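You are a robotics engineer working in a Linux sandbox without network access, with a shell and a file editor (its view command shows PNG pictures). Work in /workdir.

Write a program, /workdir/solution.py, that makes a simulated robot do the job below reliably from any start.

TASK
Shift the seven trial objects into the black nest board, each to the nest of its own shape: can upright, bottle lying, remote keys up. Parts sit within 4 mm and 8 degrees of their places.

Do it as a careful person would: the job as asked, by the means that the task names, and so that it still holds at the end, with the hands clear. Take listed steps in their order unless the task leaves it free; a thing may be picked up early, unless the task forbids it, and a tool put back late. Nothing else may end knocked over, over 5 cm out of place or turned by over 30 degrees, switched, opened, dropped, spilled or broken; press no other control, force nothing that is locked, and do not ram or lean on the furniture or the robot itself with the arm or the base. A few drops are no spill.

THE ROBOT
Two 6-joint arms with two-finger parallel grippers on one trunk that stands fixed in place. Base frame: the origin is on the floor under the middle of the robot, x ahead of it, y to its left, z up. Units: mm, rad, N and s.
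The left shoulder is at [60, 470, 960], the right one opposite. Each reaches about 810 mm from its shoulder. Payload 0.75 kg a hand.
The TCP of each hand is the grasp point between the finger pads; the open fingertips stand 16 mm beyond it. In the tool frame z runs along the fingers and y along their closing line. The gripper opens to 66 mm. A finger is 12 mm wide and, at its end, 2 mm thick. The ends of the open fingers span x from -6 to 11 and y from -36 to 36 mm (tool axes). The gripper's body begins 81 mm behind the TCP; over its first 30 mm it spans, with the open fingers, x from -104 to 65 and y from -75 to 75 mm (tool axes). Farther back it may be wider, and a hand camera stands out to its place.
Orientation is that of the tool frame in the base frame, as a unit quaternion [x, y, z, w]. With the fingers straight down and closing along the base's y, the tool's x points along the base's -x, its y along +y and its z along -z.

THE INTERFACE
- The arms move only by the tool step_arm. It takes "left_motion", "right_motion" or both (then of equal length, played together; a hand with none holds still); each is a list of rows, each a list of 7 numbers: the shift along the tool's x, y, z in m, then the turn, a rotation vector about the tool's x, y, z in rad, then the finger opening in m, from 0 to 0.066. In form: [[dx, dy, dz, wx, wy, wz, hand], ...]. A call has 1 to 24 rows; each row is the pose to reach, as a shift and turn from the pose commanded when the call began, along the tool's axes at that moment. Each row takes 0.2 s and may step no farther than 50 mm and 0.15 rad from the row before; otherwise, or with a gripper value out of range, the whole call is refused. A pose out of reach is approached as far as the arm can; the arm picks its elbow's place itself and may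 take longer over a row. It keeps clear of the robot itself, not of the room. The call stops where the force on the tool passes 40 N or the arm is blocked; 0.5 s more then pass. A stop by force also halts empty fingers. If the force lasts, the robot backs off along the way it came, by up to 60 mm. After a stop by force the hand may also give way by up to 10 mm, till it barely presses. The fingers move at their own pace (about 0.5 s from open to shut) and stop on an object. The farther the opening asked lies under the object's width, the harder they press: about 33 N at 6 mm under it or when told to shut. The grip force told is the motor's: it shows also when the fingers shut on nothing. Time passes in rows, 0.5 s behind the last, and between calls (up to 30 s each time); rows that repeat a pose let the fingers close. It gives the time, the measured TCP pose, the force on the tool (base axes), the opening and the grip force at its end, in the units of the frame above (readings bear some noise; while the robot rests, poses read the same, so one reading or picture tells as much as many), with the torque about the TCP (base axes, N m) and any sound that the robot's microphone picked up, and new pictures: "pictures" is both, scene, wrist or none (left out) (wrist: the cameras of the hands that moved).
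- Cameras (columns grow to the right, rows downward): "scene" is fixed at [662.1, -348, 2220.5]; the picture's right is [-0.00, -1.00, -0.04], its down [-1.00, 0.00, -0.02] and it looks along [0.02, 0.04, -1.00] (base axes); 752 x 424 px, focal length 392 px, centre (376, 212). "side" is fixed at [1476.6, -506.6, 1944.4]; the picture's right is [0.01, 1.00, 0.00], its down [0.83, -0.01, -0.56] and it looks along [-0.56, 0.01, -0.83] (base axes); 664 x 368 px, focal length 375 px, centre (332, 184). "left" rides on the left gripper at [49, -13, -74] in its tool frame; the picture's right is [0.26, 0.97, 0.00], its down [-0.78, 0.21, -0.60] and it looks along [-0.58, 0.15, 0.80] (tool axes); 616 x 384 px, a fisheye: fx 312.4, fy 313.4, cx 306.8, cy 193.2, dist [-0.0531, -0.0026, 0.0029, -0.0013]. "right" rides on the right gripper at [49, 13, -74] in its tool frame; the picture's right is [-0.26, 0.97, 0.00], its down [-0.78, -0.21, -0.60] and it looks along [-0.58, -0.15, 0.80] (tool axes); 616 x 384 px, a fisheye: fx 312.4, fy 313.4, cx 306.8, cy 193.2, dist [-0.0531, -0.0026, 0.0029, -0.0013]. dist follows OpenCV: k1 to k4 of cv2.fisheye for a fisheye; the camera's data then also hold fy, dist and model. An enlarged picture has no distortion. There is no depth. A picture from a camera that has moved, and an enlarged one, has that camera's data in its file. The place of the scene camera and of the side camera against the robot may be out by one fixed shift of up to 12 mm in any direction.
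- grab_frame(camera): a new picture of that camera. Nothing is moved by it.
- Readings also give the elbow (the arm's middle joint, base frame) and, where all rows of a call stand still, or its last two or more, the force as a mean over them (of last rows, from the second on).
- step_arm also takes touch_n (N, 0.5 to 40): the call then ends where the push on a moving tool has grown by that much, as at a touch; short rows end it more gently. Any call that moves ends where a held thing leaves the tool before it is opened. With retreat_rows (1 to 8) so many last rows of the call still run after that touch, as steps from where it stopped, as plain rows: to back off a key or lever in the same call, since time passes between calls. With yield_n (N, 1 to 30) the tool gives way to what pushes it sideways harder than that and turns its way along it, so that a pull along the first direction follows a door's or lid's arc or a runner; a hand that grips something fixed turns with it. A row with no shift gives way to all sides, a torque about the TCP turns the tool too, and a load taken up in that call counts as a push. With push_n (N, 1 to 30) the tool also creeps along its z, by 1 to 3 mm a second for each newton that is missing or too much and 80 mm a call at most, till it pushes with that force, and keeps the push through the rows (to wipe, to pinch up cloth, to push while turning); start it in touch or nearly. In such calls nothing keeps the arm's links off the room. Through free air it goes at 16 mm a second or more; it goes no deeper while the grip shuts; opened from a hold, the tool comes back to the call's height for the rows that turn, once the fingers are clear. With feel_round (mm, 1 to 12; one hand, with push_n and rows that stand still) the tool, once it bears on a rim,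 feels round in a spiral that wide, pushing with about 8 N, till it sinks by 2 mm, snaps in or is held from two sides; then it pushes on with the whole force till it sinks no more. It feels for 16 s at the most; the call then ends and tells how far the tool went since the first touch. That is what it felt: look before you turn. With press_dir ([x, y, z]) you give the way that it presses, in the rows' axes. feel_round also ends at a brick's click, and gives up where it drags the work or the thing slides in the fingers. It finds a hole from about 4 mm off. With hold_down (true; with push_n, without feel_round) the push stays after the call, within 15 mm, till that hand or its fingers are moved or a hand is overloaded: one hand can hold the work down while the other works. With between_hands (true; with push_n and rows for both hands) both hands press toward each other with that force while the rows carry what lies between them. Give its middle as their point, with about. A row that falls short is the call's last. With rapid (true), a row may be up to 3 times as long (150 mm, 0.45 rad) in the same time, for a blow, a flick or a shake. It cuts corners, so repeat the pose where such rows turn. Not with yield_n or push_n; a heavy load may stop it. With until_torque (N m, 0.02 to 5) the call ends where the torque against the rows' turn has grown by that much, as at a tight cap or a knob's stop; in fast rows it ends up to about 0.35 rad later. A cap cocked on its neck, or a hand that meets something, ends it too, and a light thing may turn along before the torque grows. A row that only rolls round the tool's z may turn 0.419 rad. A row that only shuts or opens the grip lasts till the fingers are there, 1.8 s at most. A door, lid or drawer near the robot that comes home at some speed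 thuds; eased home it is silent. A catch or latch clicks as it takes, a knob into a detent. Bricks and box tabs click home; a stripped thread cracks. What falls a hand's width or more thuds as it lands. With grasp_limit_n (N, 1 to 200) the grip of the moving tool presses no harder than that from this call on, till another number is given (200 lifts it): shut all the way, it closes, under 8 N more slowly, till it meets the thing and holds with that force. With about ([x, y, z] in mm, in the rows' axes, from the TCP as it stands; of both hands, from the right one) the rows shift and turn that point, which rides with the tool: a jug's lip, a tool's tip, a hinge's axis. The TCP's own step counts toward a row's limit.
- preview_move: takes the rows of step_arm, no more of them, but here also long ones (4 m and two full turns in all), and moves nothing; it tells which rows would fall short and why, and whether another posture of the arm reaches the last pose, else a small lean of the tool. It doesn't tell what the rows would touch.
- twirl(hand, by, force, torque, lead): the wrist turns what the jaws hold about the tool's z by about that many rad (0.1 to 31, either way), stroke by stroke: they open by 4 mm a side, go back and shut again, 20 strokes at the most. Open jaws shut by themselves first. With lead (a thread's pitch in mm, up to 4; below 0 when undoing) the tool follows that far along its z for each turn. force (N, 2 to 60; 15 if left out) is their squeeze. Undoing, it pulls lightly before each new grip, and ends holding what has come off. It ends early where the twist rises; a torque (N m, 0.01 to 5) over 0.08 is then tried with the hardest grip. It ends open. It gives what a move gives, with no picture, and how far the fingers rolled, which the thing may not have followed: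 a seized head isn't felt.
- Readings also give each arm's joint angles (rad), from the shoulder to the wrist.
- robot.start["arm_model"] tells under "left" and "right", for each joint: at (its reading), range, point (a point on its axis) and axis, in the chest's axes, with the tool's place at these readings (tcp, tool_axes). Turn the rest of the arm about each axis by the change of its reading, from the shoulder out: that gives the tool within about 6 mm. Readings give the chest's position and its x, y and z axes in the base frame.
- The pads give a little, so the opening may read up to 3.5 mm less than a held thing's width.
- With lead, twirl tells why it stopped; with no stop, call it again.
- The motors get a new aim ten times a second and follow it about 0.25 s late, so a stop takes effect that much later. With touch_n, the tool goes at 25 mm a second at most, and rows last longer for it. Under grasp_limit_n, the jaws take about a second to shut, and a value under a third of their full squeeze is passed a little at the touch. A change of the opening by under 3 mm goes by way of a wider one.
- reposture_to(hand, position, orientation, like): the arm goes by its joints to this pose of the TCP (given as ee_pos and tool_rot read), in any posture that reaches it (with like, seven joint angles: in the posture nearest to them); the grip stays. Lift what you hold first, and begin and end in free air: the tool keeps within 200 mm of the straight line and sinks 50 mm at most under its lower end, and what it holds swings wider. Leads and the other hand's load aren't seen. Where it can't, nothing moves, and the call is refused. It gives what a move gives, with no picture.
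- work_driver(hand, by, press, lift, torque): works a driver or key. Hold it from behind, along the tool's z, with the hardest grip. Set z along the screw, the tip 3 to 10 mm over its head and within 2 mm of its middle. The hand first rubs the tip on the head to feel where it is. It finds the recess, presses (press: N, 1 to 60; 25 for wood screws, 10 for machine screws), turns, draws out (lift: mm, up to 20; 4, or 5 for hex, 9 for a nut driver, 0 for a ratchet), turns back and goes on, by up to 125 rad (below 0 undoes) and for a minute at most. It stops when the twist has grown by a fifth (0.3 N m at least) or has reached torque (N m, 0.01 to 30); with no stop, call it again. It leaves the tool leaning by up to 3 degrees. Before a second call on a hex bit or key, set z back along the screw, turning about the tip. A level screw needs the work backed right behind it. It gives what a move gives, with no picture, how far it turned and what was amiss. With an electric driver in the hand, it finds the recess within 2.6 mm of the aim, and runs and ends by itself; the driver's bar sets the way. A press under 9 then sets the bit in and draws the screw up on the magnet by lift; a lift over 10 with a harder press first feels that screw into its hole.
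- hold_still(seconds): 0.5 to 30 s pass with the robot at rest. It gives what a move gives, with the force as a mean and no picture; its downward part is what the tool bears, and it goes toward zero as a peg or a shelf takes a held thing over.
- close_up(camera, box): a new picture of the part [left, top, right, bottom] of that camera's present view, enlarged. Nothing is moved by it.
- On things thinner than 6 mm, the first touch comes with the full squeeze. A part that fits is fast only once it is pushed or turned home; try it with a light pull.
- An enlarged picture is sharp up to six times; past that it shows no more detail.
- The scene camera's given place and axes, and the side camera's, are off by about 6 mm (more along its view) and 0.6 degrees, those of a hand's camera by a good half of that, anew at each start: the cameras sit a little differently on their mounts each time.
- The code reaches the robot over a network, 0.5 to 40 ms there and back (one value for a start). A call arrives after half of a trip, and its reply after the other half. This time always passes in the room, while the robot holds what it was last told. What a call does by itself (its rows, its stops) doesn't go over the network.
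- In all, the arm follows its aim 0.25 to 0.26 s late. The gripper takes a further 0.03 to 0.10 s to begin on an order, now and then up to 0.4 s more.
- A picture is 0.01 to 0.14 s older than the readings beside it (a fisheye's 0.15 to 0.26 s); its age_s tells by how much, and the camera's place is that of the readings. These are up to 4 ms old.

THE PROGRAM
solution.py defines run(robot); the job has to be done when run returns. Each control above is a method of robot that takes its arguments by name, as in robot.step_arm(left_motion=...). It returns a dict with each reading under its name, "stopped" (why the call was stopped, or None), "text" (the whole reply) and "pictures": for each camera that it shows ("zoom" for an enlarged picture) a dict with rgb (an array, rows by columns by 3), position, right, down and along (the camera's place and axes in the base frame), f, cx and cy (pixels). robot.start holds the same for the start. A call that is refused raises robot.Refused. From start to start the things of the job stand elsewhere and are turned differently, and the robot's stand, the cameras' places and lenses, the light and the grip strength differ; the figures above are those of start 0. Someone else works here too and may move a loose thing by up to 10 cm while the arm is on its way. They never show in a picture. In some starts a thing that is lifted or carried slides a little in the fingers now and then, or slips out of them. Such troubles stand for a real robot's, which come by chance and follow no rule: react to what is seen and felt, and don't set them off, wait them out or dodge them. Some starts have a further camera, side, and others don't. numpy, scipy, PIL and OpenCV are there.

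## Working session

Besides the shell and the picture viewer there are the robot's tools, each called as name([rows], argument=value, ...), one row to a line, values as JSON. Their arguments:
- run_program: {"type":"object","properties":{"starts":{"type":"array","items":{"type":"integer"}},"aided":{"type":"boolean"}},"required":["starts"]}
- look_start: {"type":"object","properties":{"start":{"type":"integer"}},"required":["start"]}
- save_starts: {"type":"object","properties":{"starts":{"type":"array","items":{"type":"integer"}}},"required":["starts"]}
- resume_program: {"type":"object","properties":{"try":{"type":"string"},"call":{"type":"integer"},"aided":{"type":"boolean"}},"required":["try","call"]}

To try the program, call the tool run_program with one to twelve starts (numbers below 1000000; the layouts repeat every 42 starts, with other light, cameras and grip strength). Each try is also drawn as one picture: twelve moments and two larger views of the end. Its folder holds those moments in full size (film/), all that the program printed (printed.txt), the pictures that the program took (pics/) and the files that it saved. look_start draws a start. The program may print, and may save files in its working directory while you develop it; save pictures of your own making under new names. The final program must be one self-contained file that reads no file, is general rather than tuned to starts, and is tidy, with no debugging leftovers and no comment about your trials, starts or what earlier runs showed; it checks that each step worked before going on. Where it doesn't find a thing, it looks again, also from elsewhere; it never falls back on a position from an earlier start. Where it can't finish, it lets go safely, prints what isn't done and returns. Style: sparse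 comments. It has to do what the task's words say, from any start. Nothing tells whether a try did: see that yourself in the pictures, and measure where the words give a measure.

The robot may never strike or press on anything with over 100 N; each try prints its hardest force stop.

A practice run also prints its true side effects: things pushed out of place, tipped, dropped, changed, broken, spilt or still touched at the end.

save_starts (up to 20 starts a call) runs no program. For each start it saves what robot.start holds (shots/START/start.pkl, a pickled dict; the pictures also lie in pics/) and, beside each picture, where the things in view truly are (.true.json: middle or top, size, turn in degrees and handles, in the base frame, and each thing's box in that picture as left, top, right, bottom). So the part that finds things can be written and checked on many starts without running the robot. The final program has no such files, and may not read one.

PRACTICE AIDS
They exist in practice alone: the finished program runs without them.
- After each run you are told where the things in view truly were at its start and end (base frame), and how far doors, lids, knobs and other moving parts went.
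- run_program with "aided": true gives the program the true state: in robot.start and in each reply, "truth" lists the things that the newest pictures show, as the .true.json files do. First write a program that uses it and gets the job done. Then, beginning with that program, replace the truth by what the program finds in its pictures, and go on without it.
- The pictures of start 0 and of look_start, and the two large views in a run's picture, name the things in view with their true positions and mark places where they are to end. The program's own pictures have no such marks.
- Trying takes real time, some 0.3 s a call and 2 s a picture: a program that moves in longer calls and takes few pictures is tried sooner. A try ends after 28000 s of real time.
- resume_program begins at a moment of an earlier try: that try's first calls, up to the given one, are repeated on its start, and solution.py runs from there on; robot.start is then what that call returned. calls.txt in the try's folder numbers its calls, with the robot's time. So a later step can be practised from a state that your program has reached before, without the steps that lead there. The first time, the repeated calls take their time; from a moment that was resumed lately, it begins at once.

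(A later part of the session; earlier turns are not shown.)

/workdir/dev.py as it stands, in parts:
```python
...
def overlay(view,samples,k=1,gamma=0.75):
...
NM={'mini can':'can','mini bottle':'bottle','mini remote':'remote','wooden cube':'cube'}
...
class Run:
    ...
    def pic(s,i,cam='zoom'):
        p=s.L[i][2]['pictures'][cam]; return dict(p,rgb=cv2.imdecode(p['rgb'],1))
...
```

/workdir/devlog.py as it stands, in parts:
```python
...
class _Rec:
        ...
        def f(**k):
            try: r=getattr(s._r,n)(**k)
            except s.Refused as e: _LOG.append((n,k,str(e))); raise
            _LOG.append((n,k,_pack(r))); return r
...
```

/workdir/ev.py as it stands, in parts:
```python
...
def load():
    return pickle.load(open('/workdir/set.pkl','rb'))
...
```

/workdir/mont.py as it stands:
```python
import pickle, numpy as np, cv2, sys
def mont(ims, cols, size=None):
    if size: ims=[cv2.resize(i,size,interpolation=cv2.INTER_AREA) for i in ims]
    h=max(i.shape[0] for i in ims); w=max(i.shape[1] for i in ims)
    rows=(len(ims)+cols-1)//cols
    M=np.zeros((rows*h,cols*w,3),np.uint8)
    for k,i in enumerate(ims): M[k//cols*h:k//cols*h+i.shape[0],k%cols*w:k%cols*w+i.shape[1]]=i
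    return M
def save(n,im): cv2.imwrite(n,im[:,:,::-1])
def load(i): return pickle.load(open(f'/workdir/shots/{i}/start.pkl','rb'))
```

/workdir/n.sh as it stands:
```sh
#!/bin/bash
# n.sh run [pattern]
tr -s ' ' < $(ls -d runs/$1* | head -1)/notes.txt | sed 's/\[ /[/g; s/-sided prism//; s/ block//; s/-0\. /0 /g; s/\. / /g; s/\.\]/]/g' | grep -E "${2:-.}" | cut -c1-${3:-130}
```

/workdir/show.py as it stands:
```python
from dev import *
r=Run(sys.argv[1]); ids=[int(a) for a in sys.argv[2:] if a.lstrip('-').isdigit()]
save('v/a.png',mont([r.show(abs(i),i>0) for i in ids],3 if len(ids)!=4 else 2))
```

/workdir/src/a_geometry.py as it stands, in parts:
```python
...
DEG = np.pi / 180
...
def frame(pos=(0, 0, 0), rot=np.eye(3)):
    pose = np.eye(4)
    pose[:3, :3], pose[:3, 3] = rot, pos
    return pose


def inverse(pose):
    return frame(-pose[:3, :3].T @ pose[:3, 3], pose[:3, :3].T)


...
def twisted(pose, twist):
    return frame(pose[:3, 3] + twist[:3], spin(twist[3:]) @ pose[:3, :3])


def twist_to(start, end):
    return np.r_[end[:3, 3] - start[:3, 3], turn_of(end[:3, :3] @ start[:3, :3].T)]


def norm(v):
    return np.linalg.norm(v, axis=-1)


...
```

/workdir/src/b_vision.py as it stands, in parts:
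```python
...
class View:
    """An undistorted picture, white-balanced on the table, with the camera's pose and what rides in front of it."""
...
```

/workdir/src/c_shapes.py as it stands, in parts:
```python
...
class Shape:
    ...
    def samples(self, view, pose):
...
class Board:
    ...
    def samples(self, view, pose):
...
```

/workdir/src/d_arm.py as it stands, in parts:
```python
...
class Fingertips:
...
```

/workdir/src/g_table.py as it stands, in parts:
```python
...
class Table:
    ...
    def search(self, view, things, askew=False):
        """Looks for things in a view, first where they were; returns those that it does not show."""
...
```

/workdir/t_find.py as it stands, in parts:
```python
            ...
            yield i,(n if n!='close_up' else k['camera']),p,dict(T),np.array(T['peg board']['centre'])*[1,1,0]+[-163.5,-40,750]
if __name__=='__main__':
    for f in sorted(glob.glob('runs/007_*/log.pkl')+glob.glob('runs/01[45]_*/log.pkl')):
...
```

View /workdir/v/b.png

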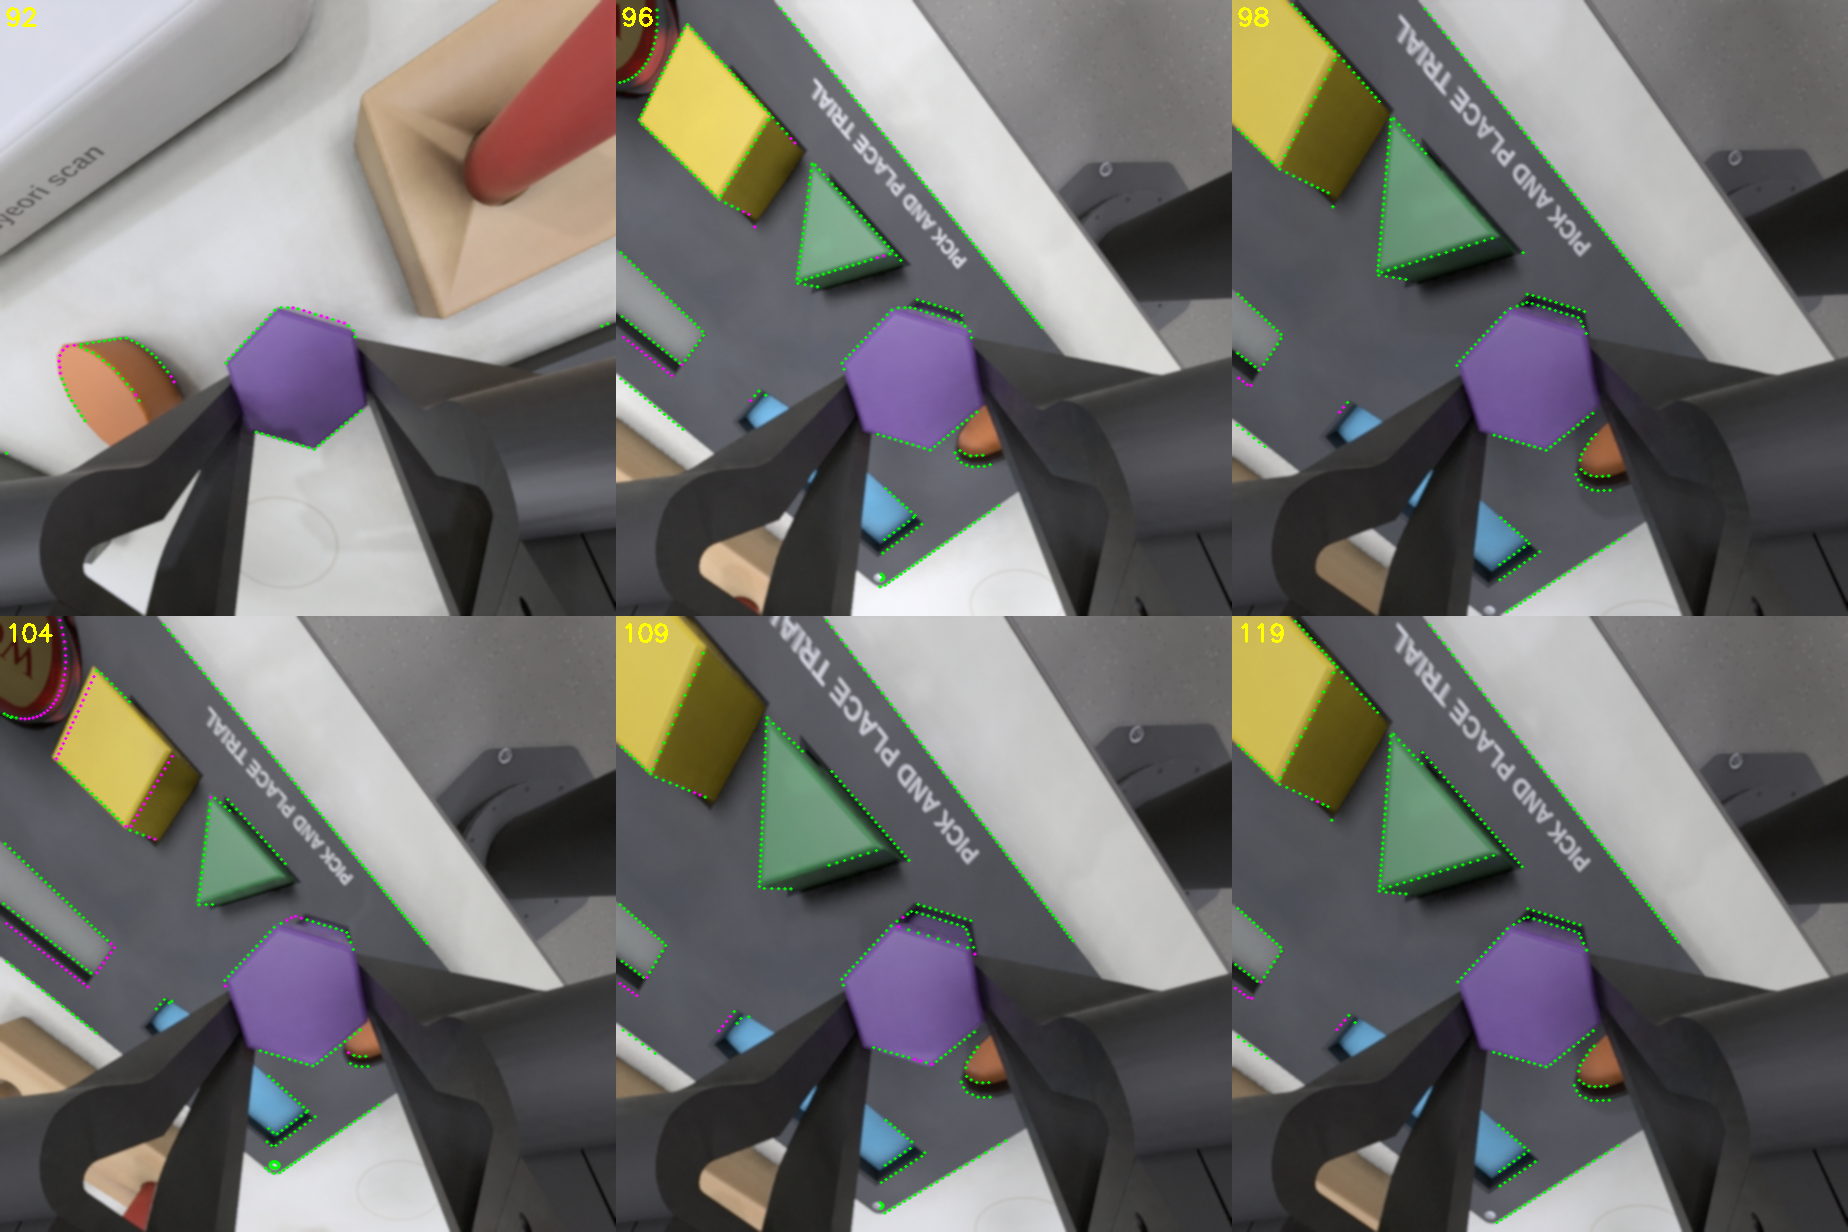

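View /workdir/v/a.png

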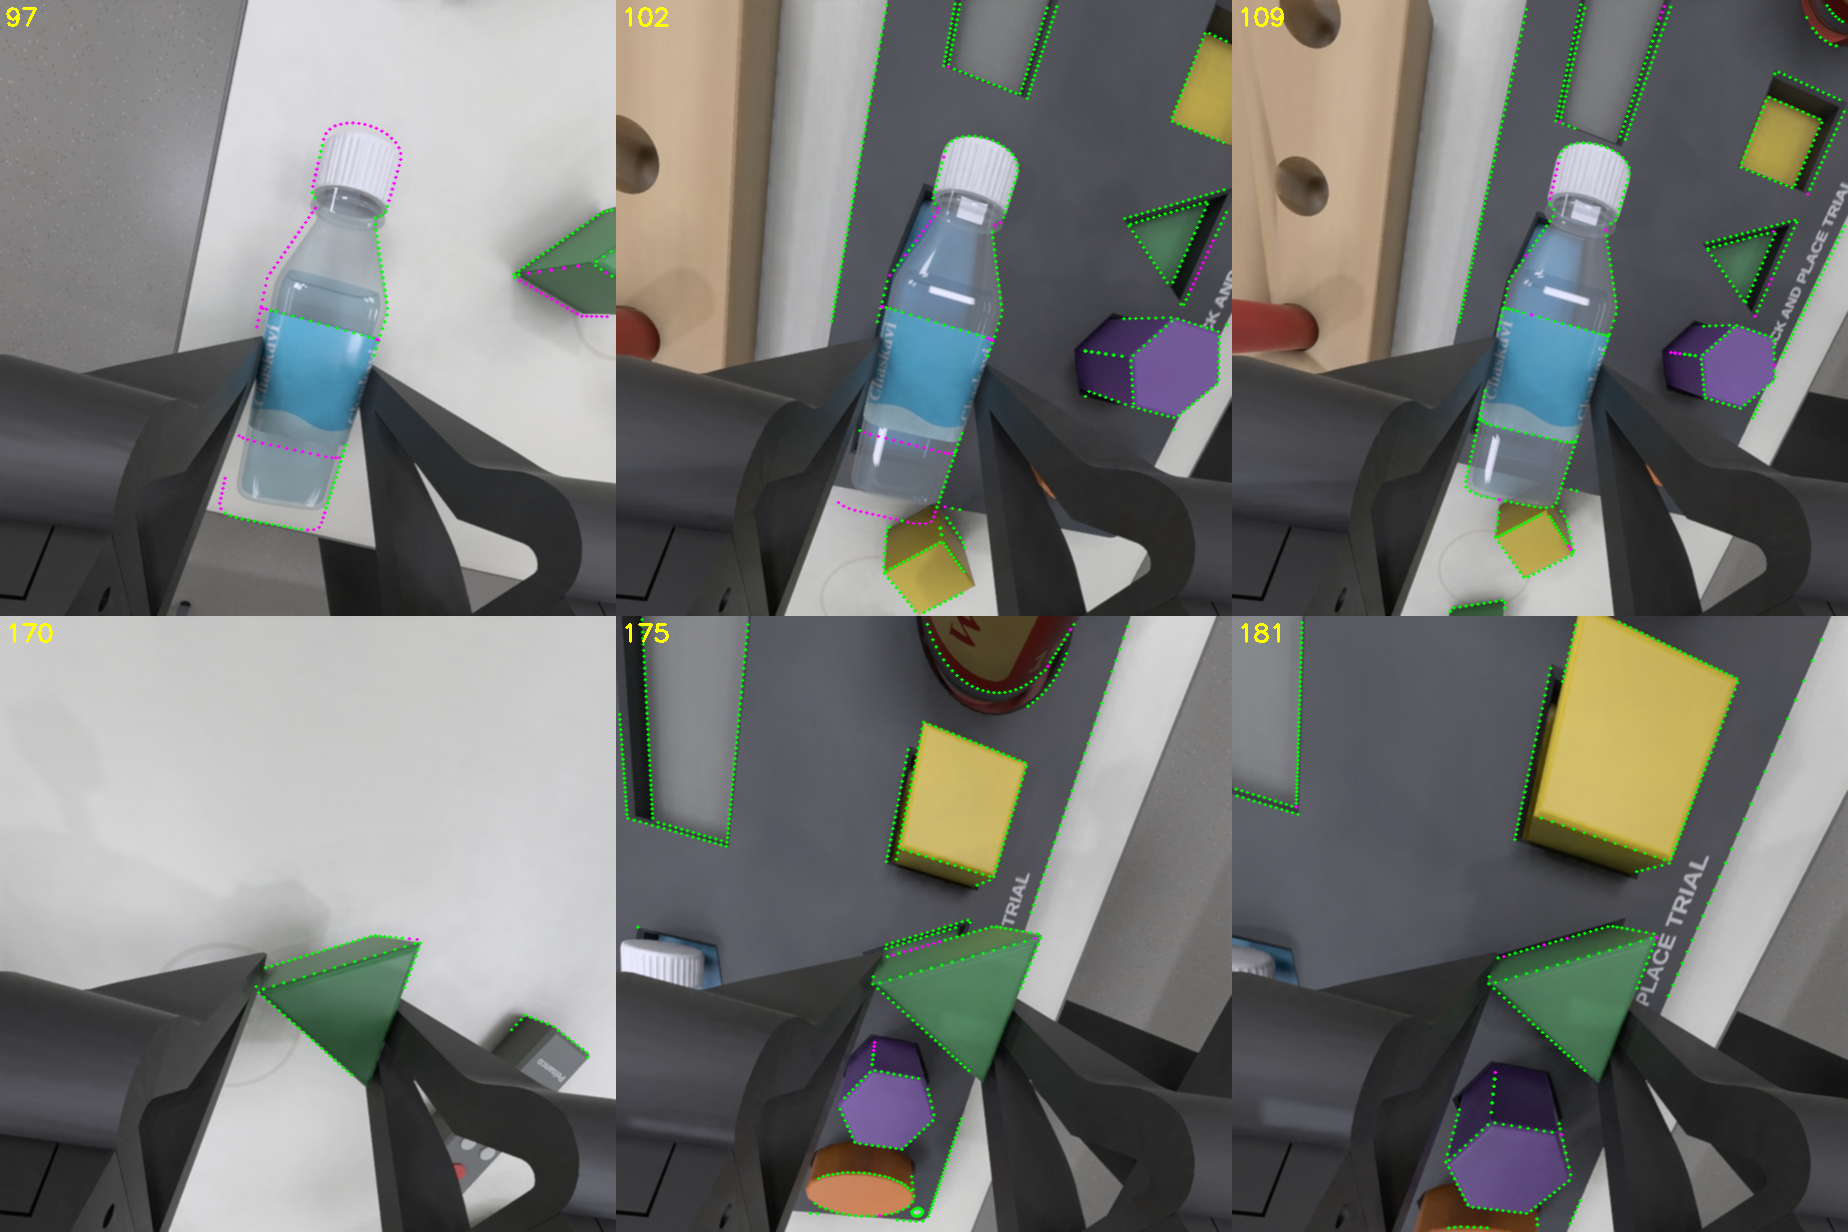

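```bash
cd /workdir; cat r_held.py; cat replay.py; ls runs | tr '\n' ' '
```

```text
from dev import *
from replay import *
ims=[]
def hook(m,r):
    def after(out,job,view):
        it=m.Item(job.load.shape,m.inverse(job.grip))
        im=overlay(view,m.visible(view,it,[])); cv2.putText(im,str(r.i),(5,25),0,0.8,(255,255,0),2); ims.append((r.i,im))
    wrap(m.Job,'check_load',after=after)
replay('runs/012_start2',hook,210)
pickle.dump(ims,open('/tmp/ims.pkl','wb')); print([(i,im.shape) for i,im in ims])
save('v/a.png',mont([im for i,im in ims if i in(46,50,52,76,81,83)],3))
"""replay(run_dir, hooks): runs that try's own solution against its log; hooks: {'Class.method': fn(before/after)}"""
import pickle, types, numpy as np, cv2, os, sys
class Done(BaseException): pass
class Refused(Exception): pass
def unpack(r):
    r=dict(r); r['pictures']={k:dict(p,rgb=cv2.imdecode(p['rgb'],1)) for k,p in r['pictures'].items()}; return r
class Rep:
    Refused=Refused
    def __init__(s,L,upto): s.L=L; s.i=0; s.start=unpack(L[0][2]); s.upto=upto
    def __getattr__(s,n):
        def f(**k):
            s.i+=1
            if s.i>=min(len(s.L),s.upto+1): raise Done()
            assert s.L[s.i][0]==n,(s.i,n,s.L[s.i][0])
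            if isinstance(s.L[s.i][2],str): raise Refused(s.L[s.i][2])
            return unpack(s.L[s.i][2])
        return f
def module(d):
    m=types.ModuleType('sol'); sys.modules['sol']=m
    exec(compile(open(d+'/solution.py').read(),d+'/solution.py','exec'),m.__dict__); return m
def replay(d,hook,upto=10**6):
    m=module(d); r=Rep(pickle.load(open(d+'/log.pkl','rb')),upto); hook(m,r)
    try: m._run(r)
    except Done: pass
    return m,r
def wrap(cls,name,before=None,after=None):
    old=getattr(cls,name)
    def new(*a,**k):
        if before: before(*a,**k)
        out=old(*a,**k)
        if after: after(out,*a,**k)
        return out
    setattr(cls,name,new)
002_start1 005_start0 006_start0 007_start1 007_start18 007_start30 007_start37 007_start38 007_start4 007_start7 007_start9 008_start0 008_start4 009_start0 009_start4 010_start0 010_start4 011_start1 012_start2 013_start2 013_start36 013_start5 014_start2 014_start36 014_start5 015_start42 015_start46 015_start49 015_start55 015_start62 015_start64 016_start62 017_start43 017_start45 017_start62 017_start64 017_start71 017_start74 017_start76 017_start80 
```

```bash
cd /workdir; cat > mkheld.py <<'E'
from dev import *
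import re,os
out=[]
for d in sys.argv[1:]:
  for d in sorted(glob.glob('runs/'+d+'*')):
    r=Run(os.path.basename(d)); fresh=False
    for line in open(d+'/notes.txt'):
        m=re.match(r' *(\d+) (HELD|held|width) (.*)',line)
        if not m: continue
        i=int(m[1])
        if m[2]=='width': fresh=True; continue
        st=r.S.get(i)
        if st is None or not st['load']: continue
        tw=np.array(re.search(r'\[(.*)\]',m[3])[1].split(),float)*[1,1,1,DEG,DEG,DEG]
        after=inverse(st['grip']); match=float(m[3].split('[')[0].split()[-1])
        if fresh:
            out.append(dict(run=d[5:],name=st['load'],prior=twisted(after,-tw) if match>0.35 else after,frames=[])); fresh=False
        T=None
        for j in range(i,0,-1):
            c=[t for t in (r.L[j][2].get('truth') or []) if NM.get(t['name'],t['name'])==st['load']] if isinstance(r.L[j][2],dict) else []
            if c: T=c[0]; break
        out[-1]['frames'].append(dict(i=i,kind=m[2],pic=r.L[i][2]['pictures']['zoom'],st=st,old=after,match=match,truth=T))
pickle.dump(out,open('held.pkl','wb')); print(len(out),sum(len(o['frames']) for o in out))
E
python3 mkheld.py 014 015 017; python3 - <<'E'
import sys; sys.path.insert(0,'/workdir')
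from dev import *
H=pickle.load(open('/workdir/held.pkl','rb'))
for h in H:
    last=h['frames'][-1]; w=twist_to(h['prior'],last['old'])*[1,1,1,1/DEG,1/DEG,1/DEG]
    if norm(w[:3])>3.5 or norm(w[3:])>4: print(h['run'],h['name'][:6],last['i'],w.round(1),'down',(-h['frames'][0]['st']['tool'][2,:3]).round(2),[round(f['match'],2) for f in h['frames']])
E
```

```text
176 676
014_start5 six-si 67 [-0.5  0.   4.4 -0.3  0.8 -0.8] down [-0.01  0.    1.  ] [0.95, 0.72, 0.86, 0.83, 0.73, 0.85]
014_start5 bottle 172 [0.7 0.5 6.2 0.5 1.  0.5] down [ 0.09 -0.01  1.  ] [0.48, 0.48, 0.48, 0.55]
014_start5 oval b 261 [-2.1  0.4 -1.2 -4.  -0.3  4.5] down [ 0.73 -0.1   0.68] [1.0, 1.0, 1.0]
015_start42 can 38 [-3.7 -0.1  1.6  1.4 -5.7  0.5] down [-0.49  0.02  0.87] [0.7, 0.66, 0.66, 0.67]
015_start42 oval b 268 [ 2.3 -0.9 -4.5 -7.4 -4.2 -0.4] down [-0.49 -0.21  0.85] [1.0, 1.0, 1.0]
015_start46 can 26 [ 0.7  0.1  6.6 -0.4  0.7 -0.5] down [-0.02 -0.    1.  ] [0.76, 0.74, 0.86, 0.86]
015_start46 oval b 235 [-2.2  0.3 -0.9 -2.5  1.4  3.8] down [ 0.58 -0.1   0.81] [0.93, 0.93, 0.96, 0.98]
015_start49 three- 102 [-2.5  3.3 -0.4 -0.  -1.2 -0.3] down [ 0.12 -0.    0.99] [0.95, 0.9, 0.95]
015_start55 can 29 [-2.4  0.3  0.8  0.1 -4.1  0.7] down [-0.66 -0.01  0.75] [0.67, 0.65, 0.64, 0.66]
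015_start62 can 29 [-1.1  0.2  4.2  0.3  2.4 -1.5] down [-0.57 -0.01  0.82] [0.76, 0.82, 0.81, 0.83]
015_start62 three- 226 [ 1.5  0.7 -1.   2.9  3.7  1.2] down [-0.25 -0.06  0.97] [0.97, 0.99, 0.73]
015_start64 six-si 300 [ 2.1 -0.3 -5.8 -0.2 -0.3 -2.6] down [0. 0. 1.] [0.99, 1.0, 0.92, 0.94]
017_start43 bottle 118 [-6.9  3.3 19.9 -2.5 -2.5 -0.4] down [-0.31  0.01  0.95] [0.45, 0.64, 0.65, 0.51, 0.92, 0.92, 0.93, 0.94]
017_start43 three- 190 [4.2 2.5 0.3 0.  6.4 0.5] down [-0.3  -0.04  0.95] [0.97, 0.89, 0.93, 0.98, 0.97, 0.95, 0.86]
017_start43 remote 242 [-4.6  2.8  1.9 -0.5 -2.4  0.1] down [-0.    0.01  1.  ] [0.99, 0.98, 0.99]
017_start45 can 29 [-1.7 -1.2 -0.9  1.7 -4.  -0. ] down [-0.29 -0.    0.96] [0.74, 0.78, 0.74, 0.73]
017_start45 remote 182 [ 0.   3.4  1.4  0.  -0.1  0.5] down [ 0.2  -0.01  0.98] [0.99, 0.93, 0.96]
017_start45 oval b 234 [ 1.3  3.3 -0.1  0.1  0.2 -0.2] down [-0.31 -0.    0.95] [1.0, 1.0, 1.0]
017_start62 bottle 163 [ 0.2 -0.3  4.2  1.   0.1 -0.3] down [-0.02 -0.01  1.  ] [0.85, 0.97, 0.97]
017_start62 remote 349 [ 0.8 -1.9  4.7  0.1 -3.6 -0.4] down [ 0.21 -0.    0.98] [0.99, 0.64, 0.62, 0.63, 0.66, 0.58]
017_start64 can 32 [-3.  -0.4 12.5  0.9 -1.4 -0. ] down [-0.19 -0.01  0.98] [0.82, 0.85, 0.88, 0.84]
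017_start64 three- 186 [ 1.3  0.   4.5 -0.3  2.4  1. ] down [-0.01  0.    1.  ] [0.92, 0.94, 0.97, 1.0]
017_start64 remote 244 [ 1.  -0.3 11.1  0.2 15.9  0.9] down [-0.09  0.02  1.  ] [0.96, 0.79, 0.96, 0.94, 0.9, 0.95]
017_start64 oval b 265 [-2.5 -1.  -2.7 10.7 -0.3 -2.6] down [0.39 0.21 0.9 ] [0.94, 0.94, 0.94]
017_start71 six-si 123 [ 1.9  0.2 -1.  -1.   4.8 -0.3] down [-0.31 -0.01  0.95] [1.0, 1.0, 1.0, 1.0, 0.88, 0.86, 0.93, 0.9, 0.94, 0.96, 0.98, 1.0]
017_start71 bottle 147 [ 0.5  3.   3.7  0.7 -2.1  0.6] down [-0.01 -0.01  1.  ] [0.84, 0.96, 0.94]
017_start71 remote 225 [ 0.5  5.1  1.4 -1.  -0.4  0.6] down [-0.1  -0.19  0.98] [0.92, 0.98, 0.91]
017_start71 remote 255 [-4.6  0.1  0.8 -0.5 -0.1  0.1] down [-0.01 -0.01  1.  ] [0.98, 0.96, 0.96, 0.95]
017_start74 can 73 [-4.7  1.2 16.8 -3.7  4.   2.2] down [-0. -0.  1.] [0.76, 0.48, 0.29, 0.48, 0.37, 0.39, 0.31, 0.32, 0.81, 0.83, 0.82, 0.94]
017_start76 oval b 112 [-0.4  3.3  1.2 -0.1 -1.1  0.3] down [0.51 0.   0.86] [0.99, 0.94, 0.89, 1.0]
```

```bash
cd /workdir; for s in 43 71 74 76 80 62 64 45; do echo "== $s"; ./n.sh 017_start$s 'mount' 150; done; ./n.sh 017_start71 . 150 | awk '$1>=207 && $1<=226'; python3 show.py 017_start71 211 213 218 222 225 -218
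```

```text
== 43
 8 mount right 131 0.95 [-1 -2.4 2.5 -0.1 0.2 0.2]
 62 mount left 137 0.66 [-1.9 0.8 6.4 0.1 -0.1 -0.1]
== 71
 7 mount right 125 0.96 [0.7 -0.1 1.6 0 0.1 -0.1]
132 mount left 129 0.88 [2.7 3.1 3.7 -0.4 0 0.9]
== 74
 7 mount right 142 0.98 [-6.5 -1 6.5 0 -0.1 0.1]
135 mount left 125 0.93 [-1 0 1 0 0 -0.2]
== 76
 8 mount right 135 0.96 [-4.7 -3.9 2.9 0.2 0.2 0 ]
 92 mount left 125 0.85 [5.9 -0.5 3.6 -0.3 0 0.7]
== 80
 8 mount right 121 0.97 [2.7 1 0.7 0.1 0.1 0 ]
 39 mount left 127 0.93 [-2.9 1.8 0.3 0.1 -0.1 -0.2]
== 62
 8 mount right 125 0.97 [0.6 -0.8 2.2 0 0 0 ]
 95 mount left 124 0.95 [1.1 0 1.6 0.1 -0.1 -0.3]
== 64
 7 mount right 118 0.93 [2.6 0.8 -1.3 -0.2 -0.1 0.3]
 90 mount left 126 0.95 [1.1 -0.6 2.5 0.1 0 -0.2]
== 45
 7 mount right 128 0.98 [-1.8 -2.5 1.5 0 -0.2 0.2]
115 mount left 144 0.82 [1.7 3 10.1 -0.3 0.1 0.7]
207 PLAN remote left 7.82 False [5.9 11.9]
213 located left False [-0.3 2.1 0.5 0.1 -0.6 0 ] boa 28/1.00 rem 180/0.97
213 sits remote [79.9 430.8 -5.9] 128.57
215 located left False [0 0.3 0.4 0 -0.2 0.1] rem 203/0.97
215 sits remote [79.8 430.7 -6 ] 128.51
217 grasp [-0.1 0.2 1.4 0.1 0.1 0 ]
218 width 33.60 33.65
220 HELD remote 195 0.92 [0.5 5.1 1.4 -1 -0.4 0.6] 33.60
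223 held remote 196 0.98 [0 0 0 0 0 -0] 33.60
223 located left False [-1.6 0.6 0.6 0 0.1 -0.2] boa 48/1.00 ova 18/1.00
224 aim 7.00 [-1.2 0.1 1.6 -0.2 0 -0.2]
225 held remote 196 0.91 [0 0 0 0 0 0] 33.60
225 located left False [-0.1 0 0.7 0 0 0 ] boa 45/1.00
226 aim 3.00 [1.1 -0.8 0.2 -0.2 0 -0.1]Traceback (most recent call last):
  File "/workdir/show.py", line 3, in <module>
    save('v/a.png',mont([r.show(abs(i),i>0) for i in ids],3 if len(ids)!=4 else 2))
                         ~~~~~~^^^^^^^^^^^^
  File "/workdir/dev.py", line 39, in show
    p=s.pic(i); im=p['rgb'].copy()
  File "/workdir/dev.py", line 29, in pic
    p=s.L[i][2]['pictures'][cam]; return dict(p,rgb=cv2.imdecode(p['rgb'],1))
      ~~~~~~~~~~~~~~~~~~~~~^^^^^
KeyError: 'zoom'
```

View /workdir/v/a.png

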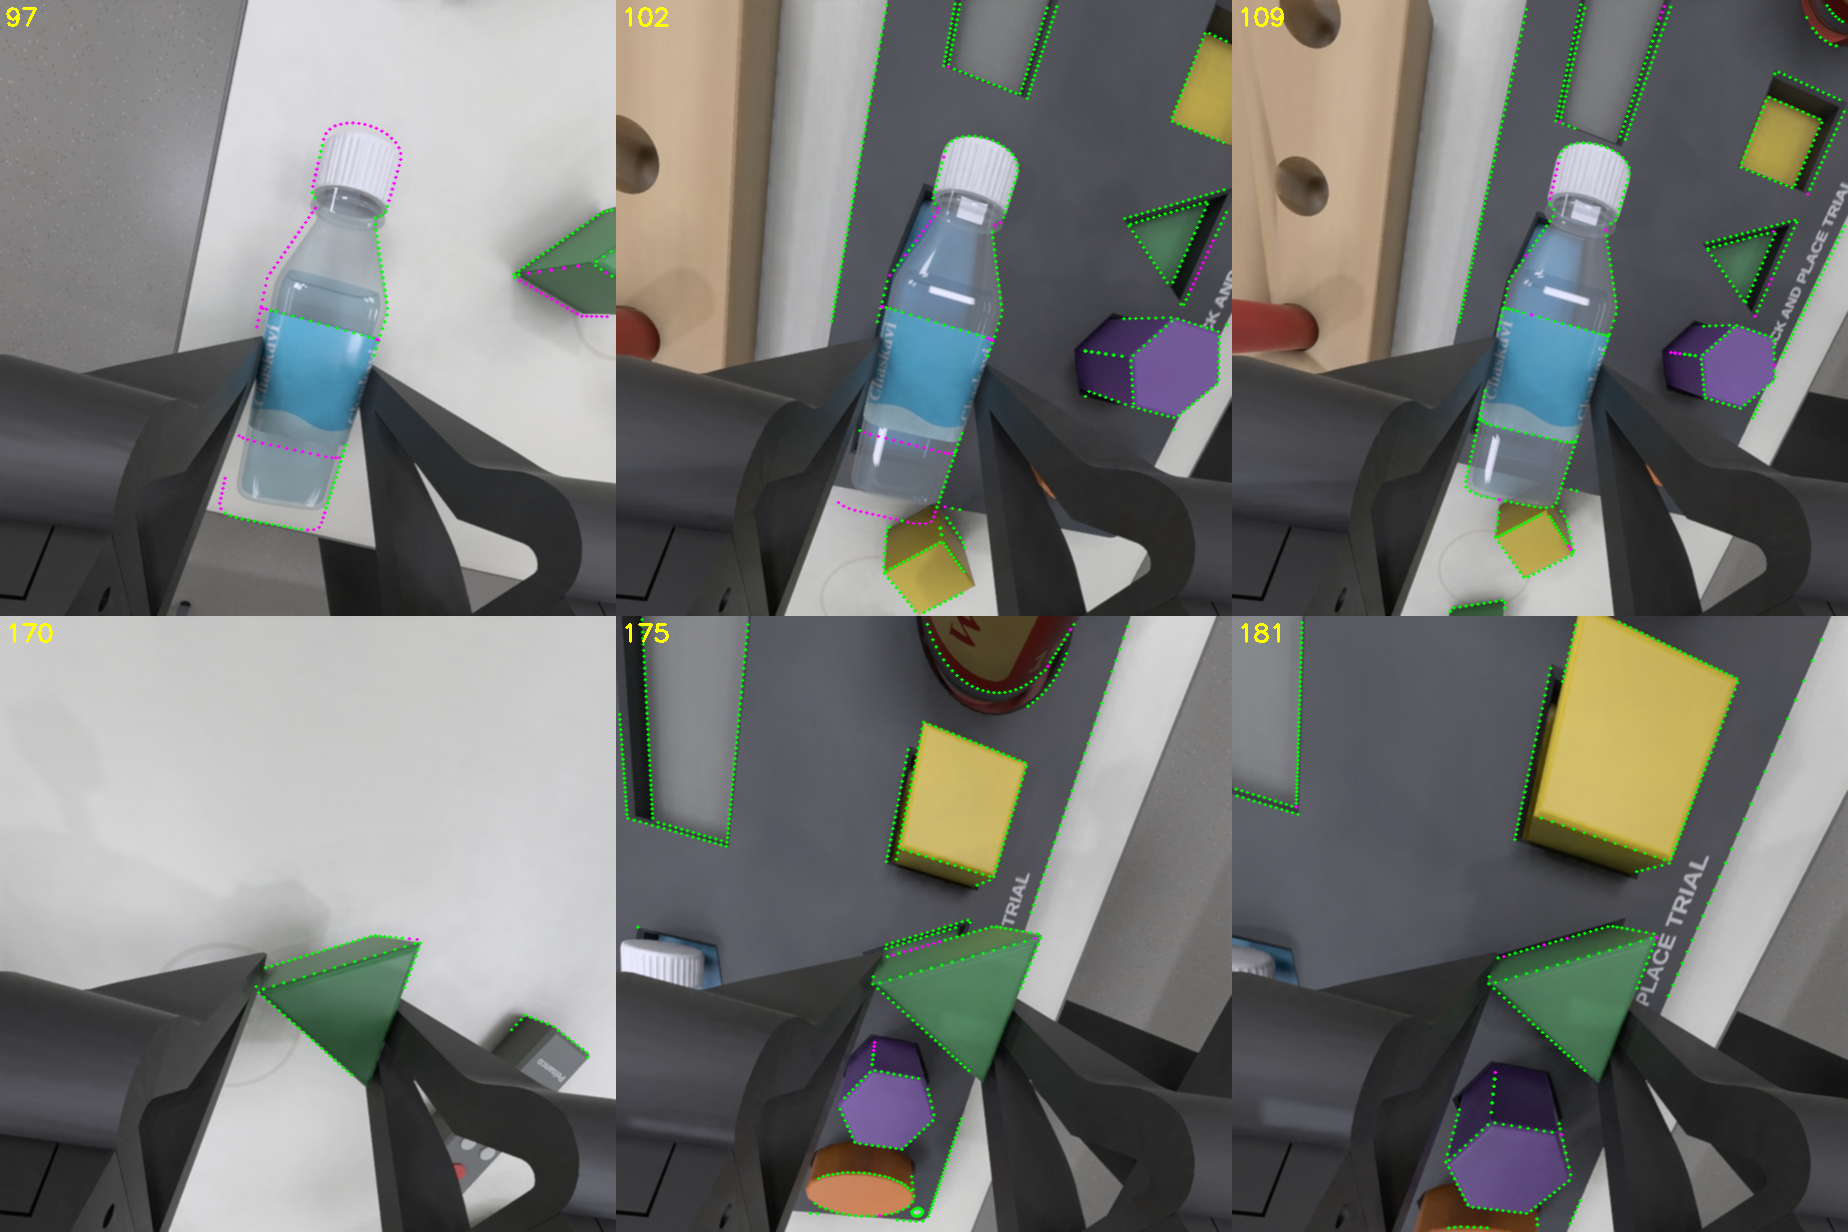

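```bash
cd /workdir; cat > mshow.py <<'E'
from dev import *
import re,os
def cases(pats):
    for p in pats:
      for d in sorted(glob.glob('runs/'+p+'*')):
        r=Run(os.path.basename(d))
        for line in open(d+'/notes.txt'):
            m=re.match(r' *(\d+) mount (\w+)',line)
            if m:
                i=int(m[1]); w=next(r.L[j][2][m[2]+'_width'] for j in range(i,-1,-1) if isinstance(r.L[j][2],dict) and r.L[j][2].get(m[2]+'_width'))
                yield d[5:],m[2],i,r.pic(i),w,r.S[i]['mount']
if __name__=='__main__':
    C=list(cases(['014','015','017'])); pickle.dump(C,open('mountset.pkl','wb')); ims=[]
    for run,side,i,p,w,mount in C:
        if (run,side) in [('017_start43','left'),('017_start71','left'),('017_start76','left'),('017_start45','left'),('017_start74','left'),('017_start74','right')]:
            v=View(p,mount); im=overlay(v,Fingertips(w).samples(v,frame()),gamma=0.5)[250:]; cv2.putText(im,run+side,(5,25),0,0.8,(255,255,0),2); ims.append(cv2.resize(im,None,fx=1.5,fy=1.5))
    save('v/a.png',mont(ims,2))
E
python3 mshow.py
```

```text
(no output)
```

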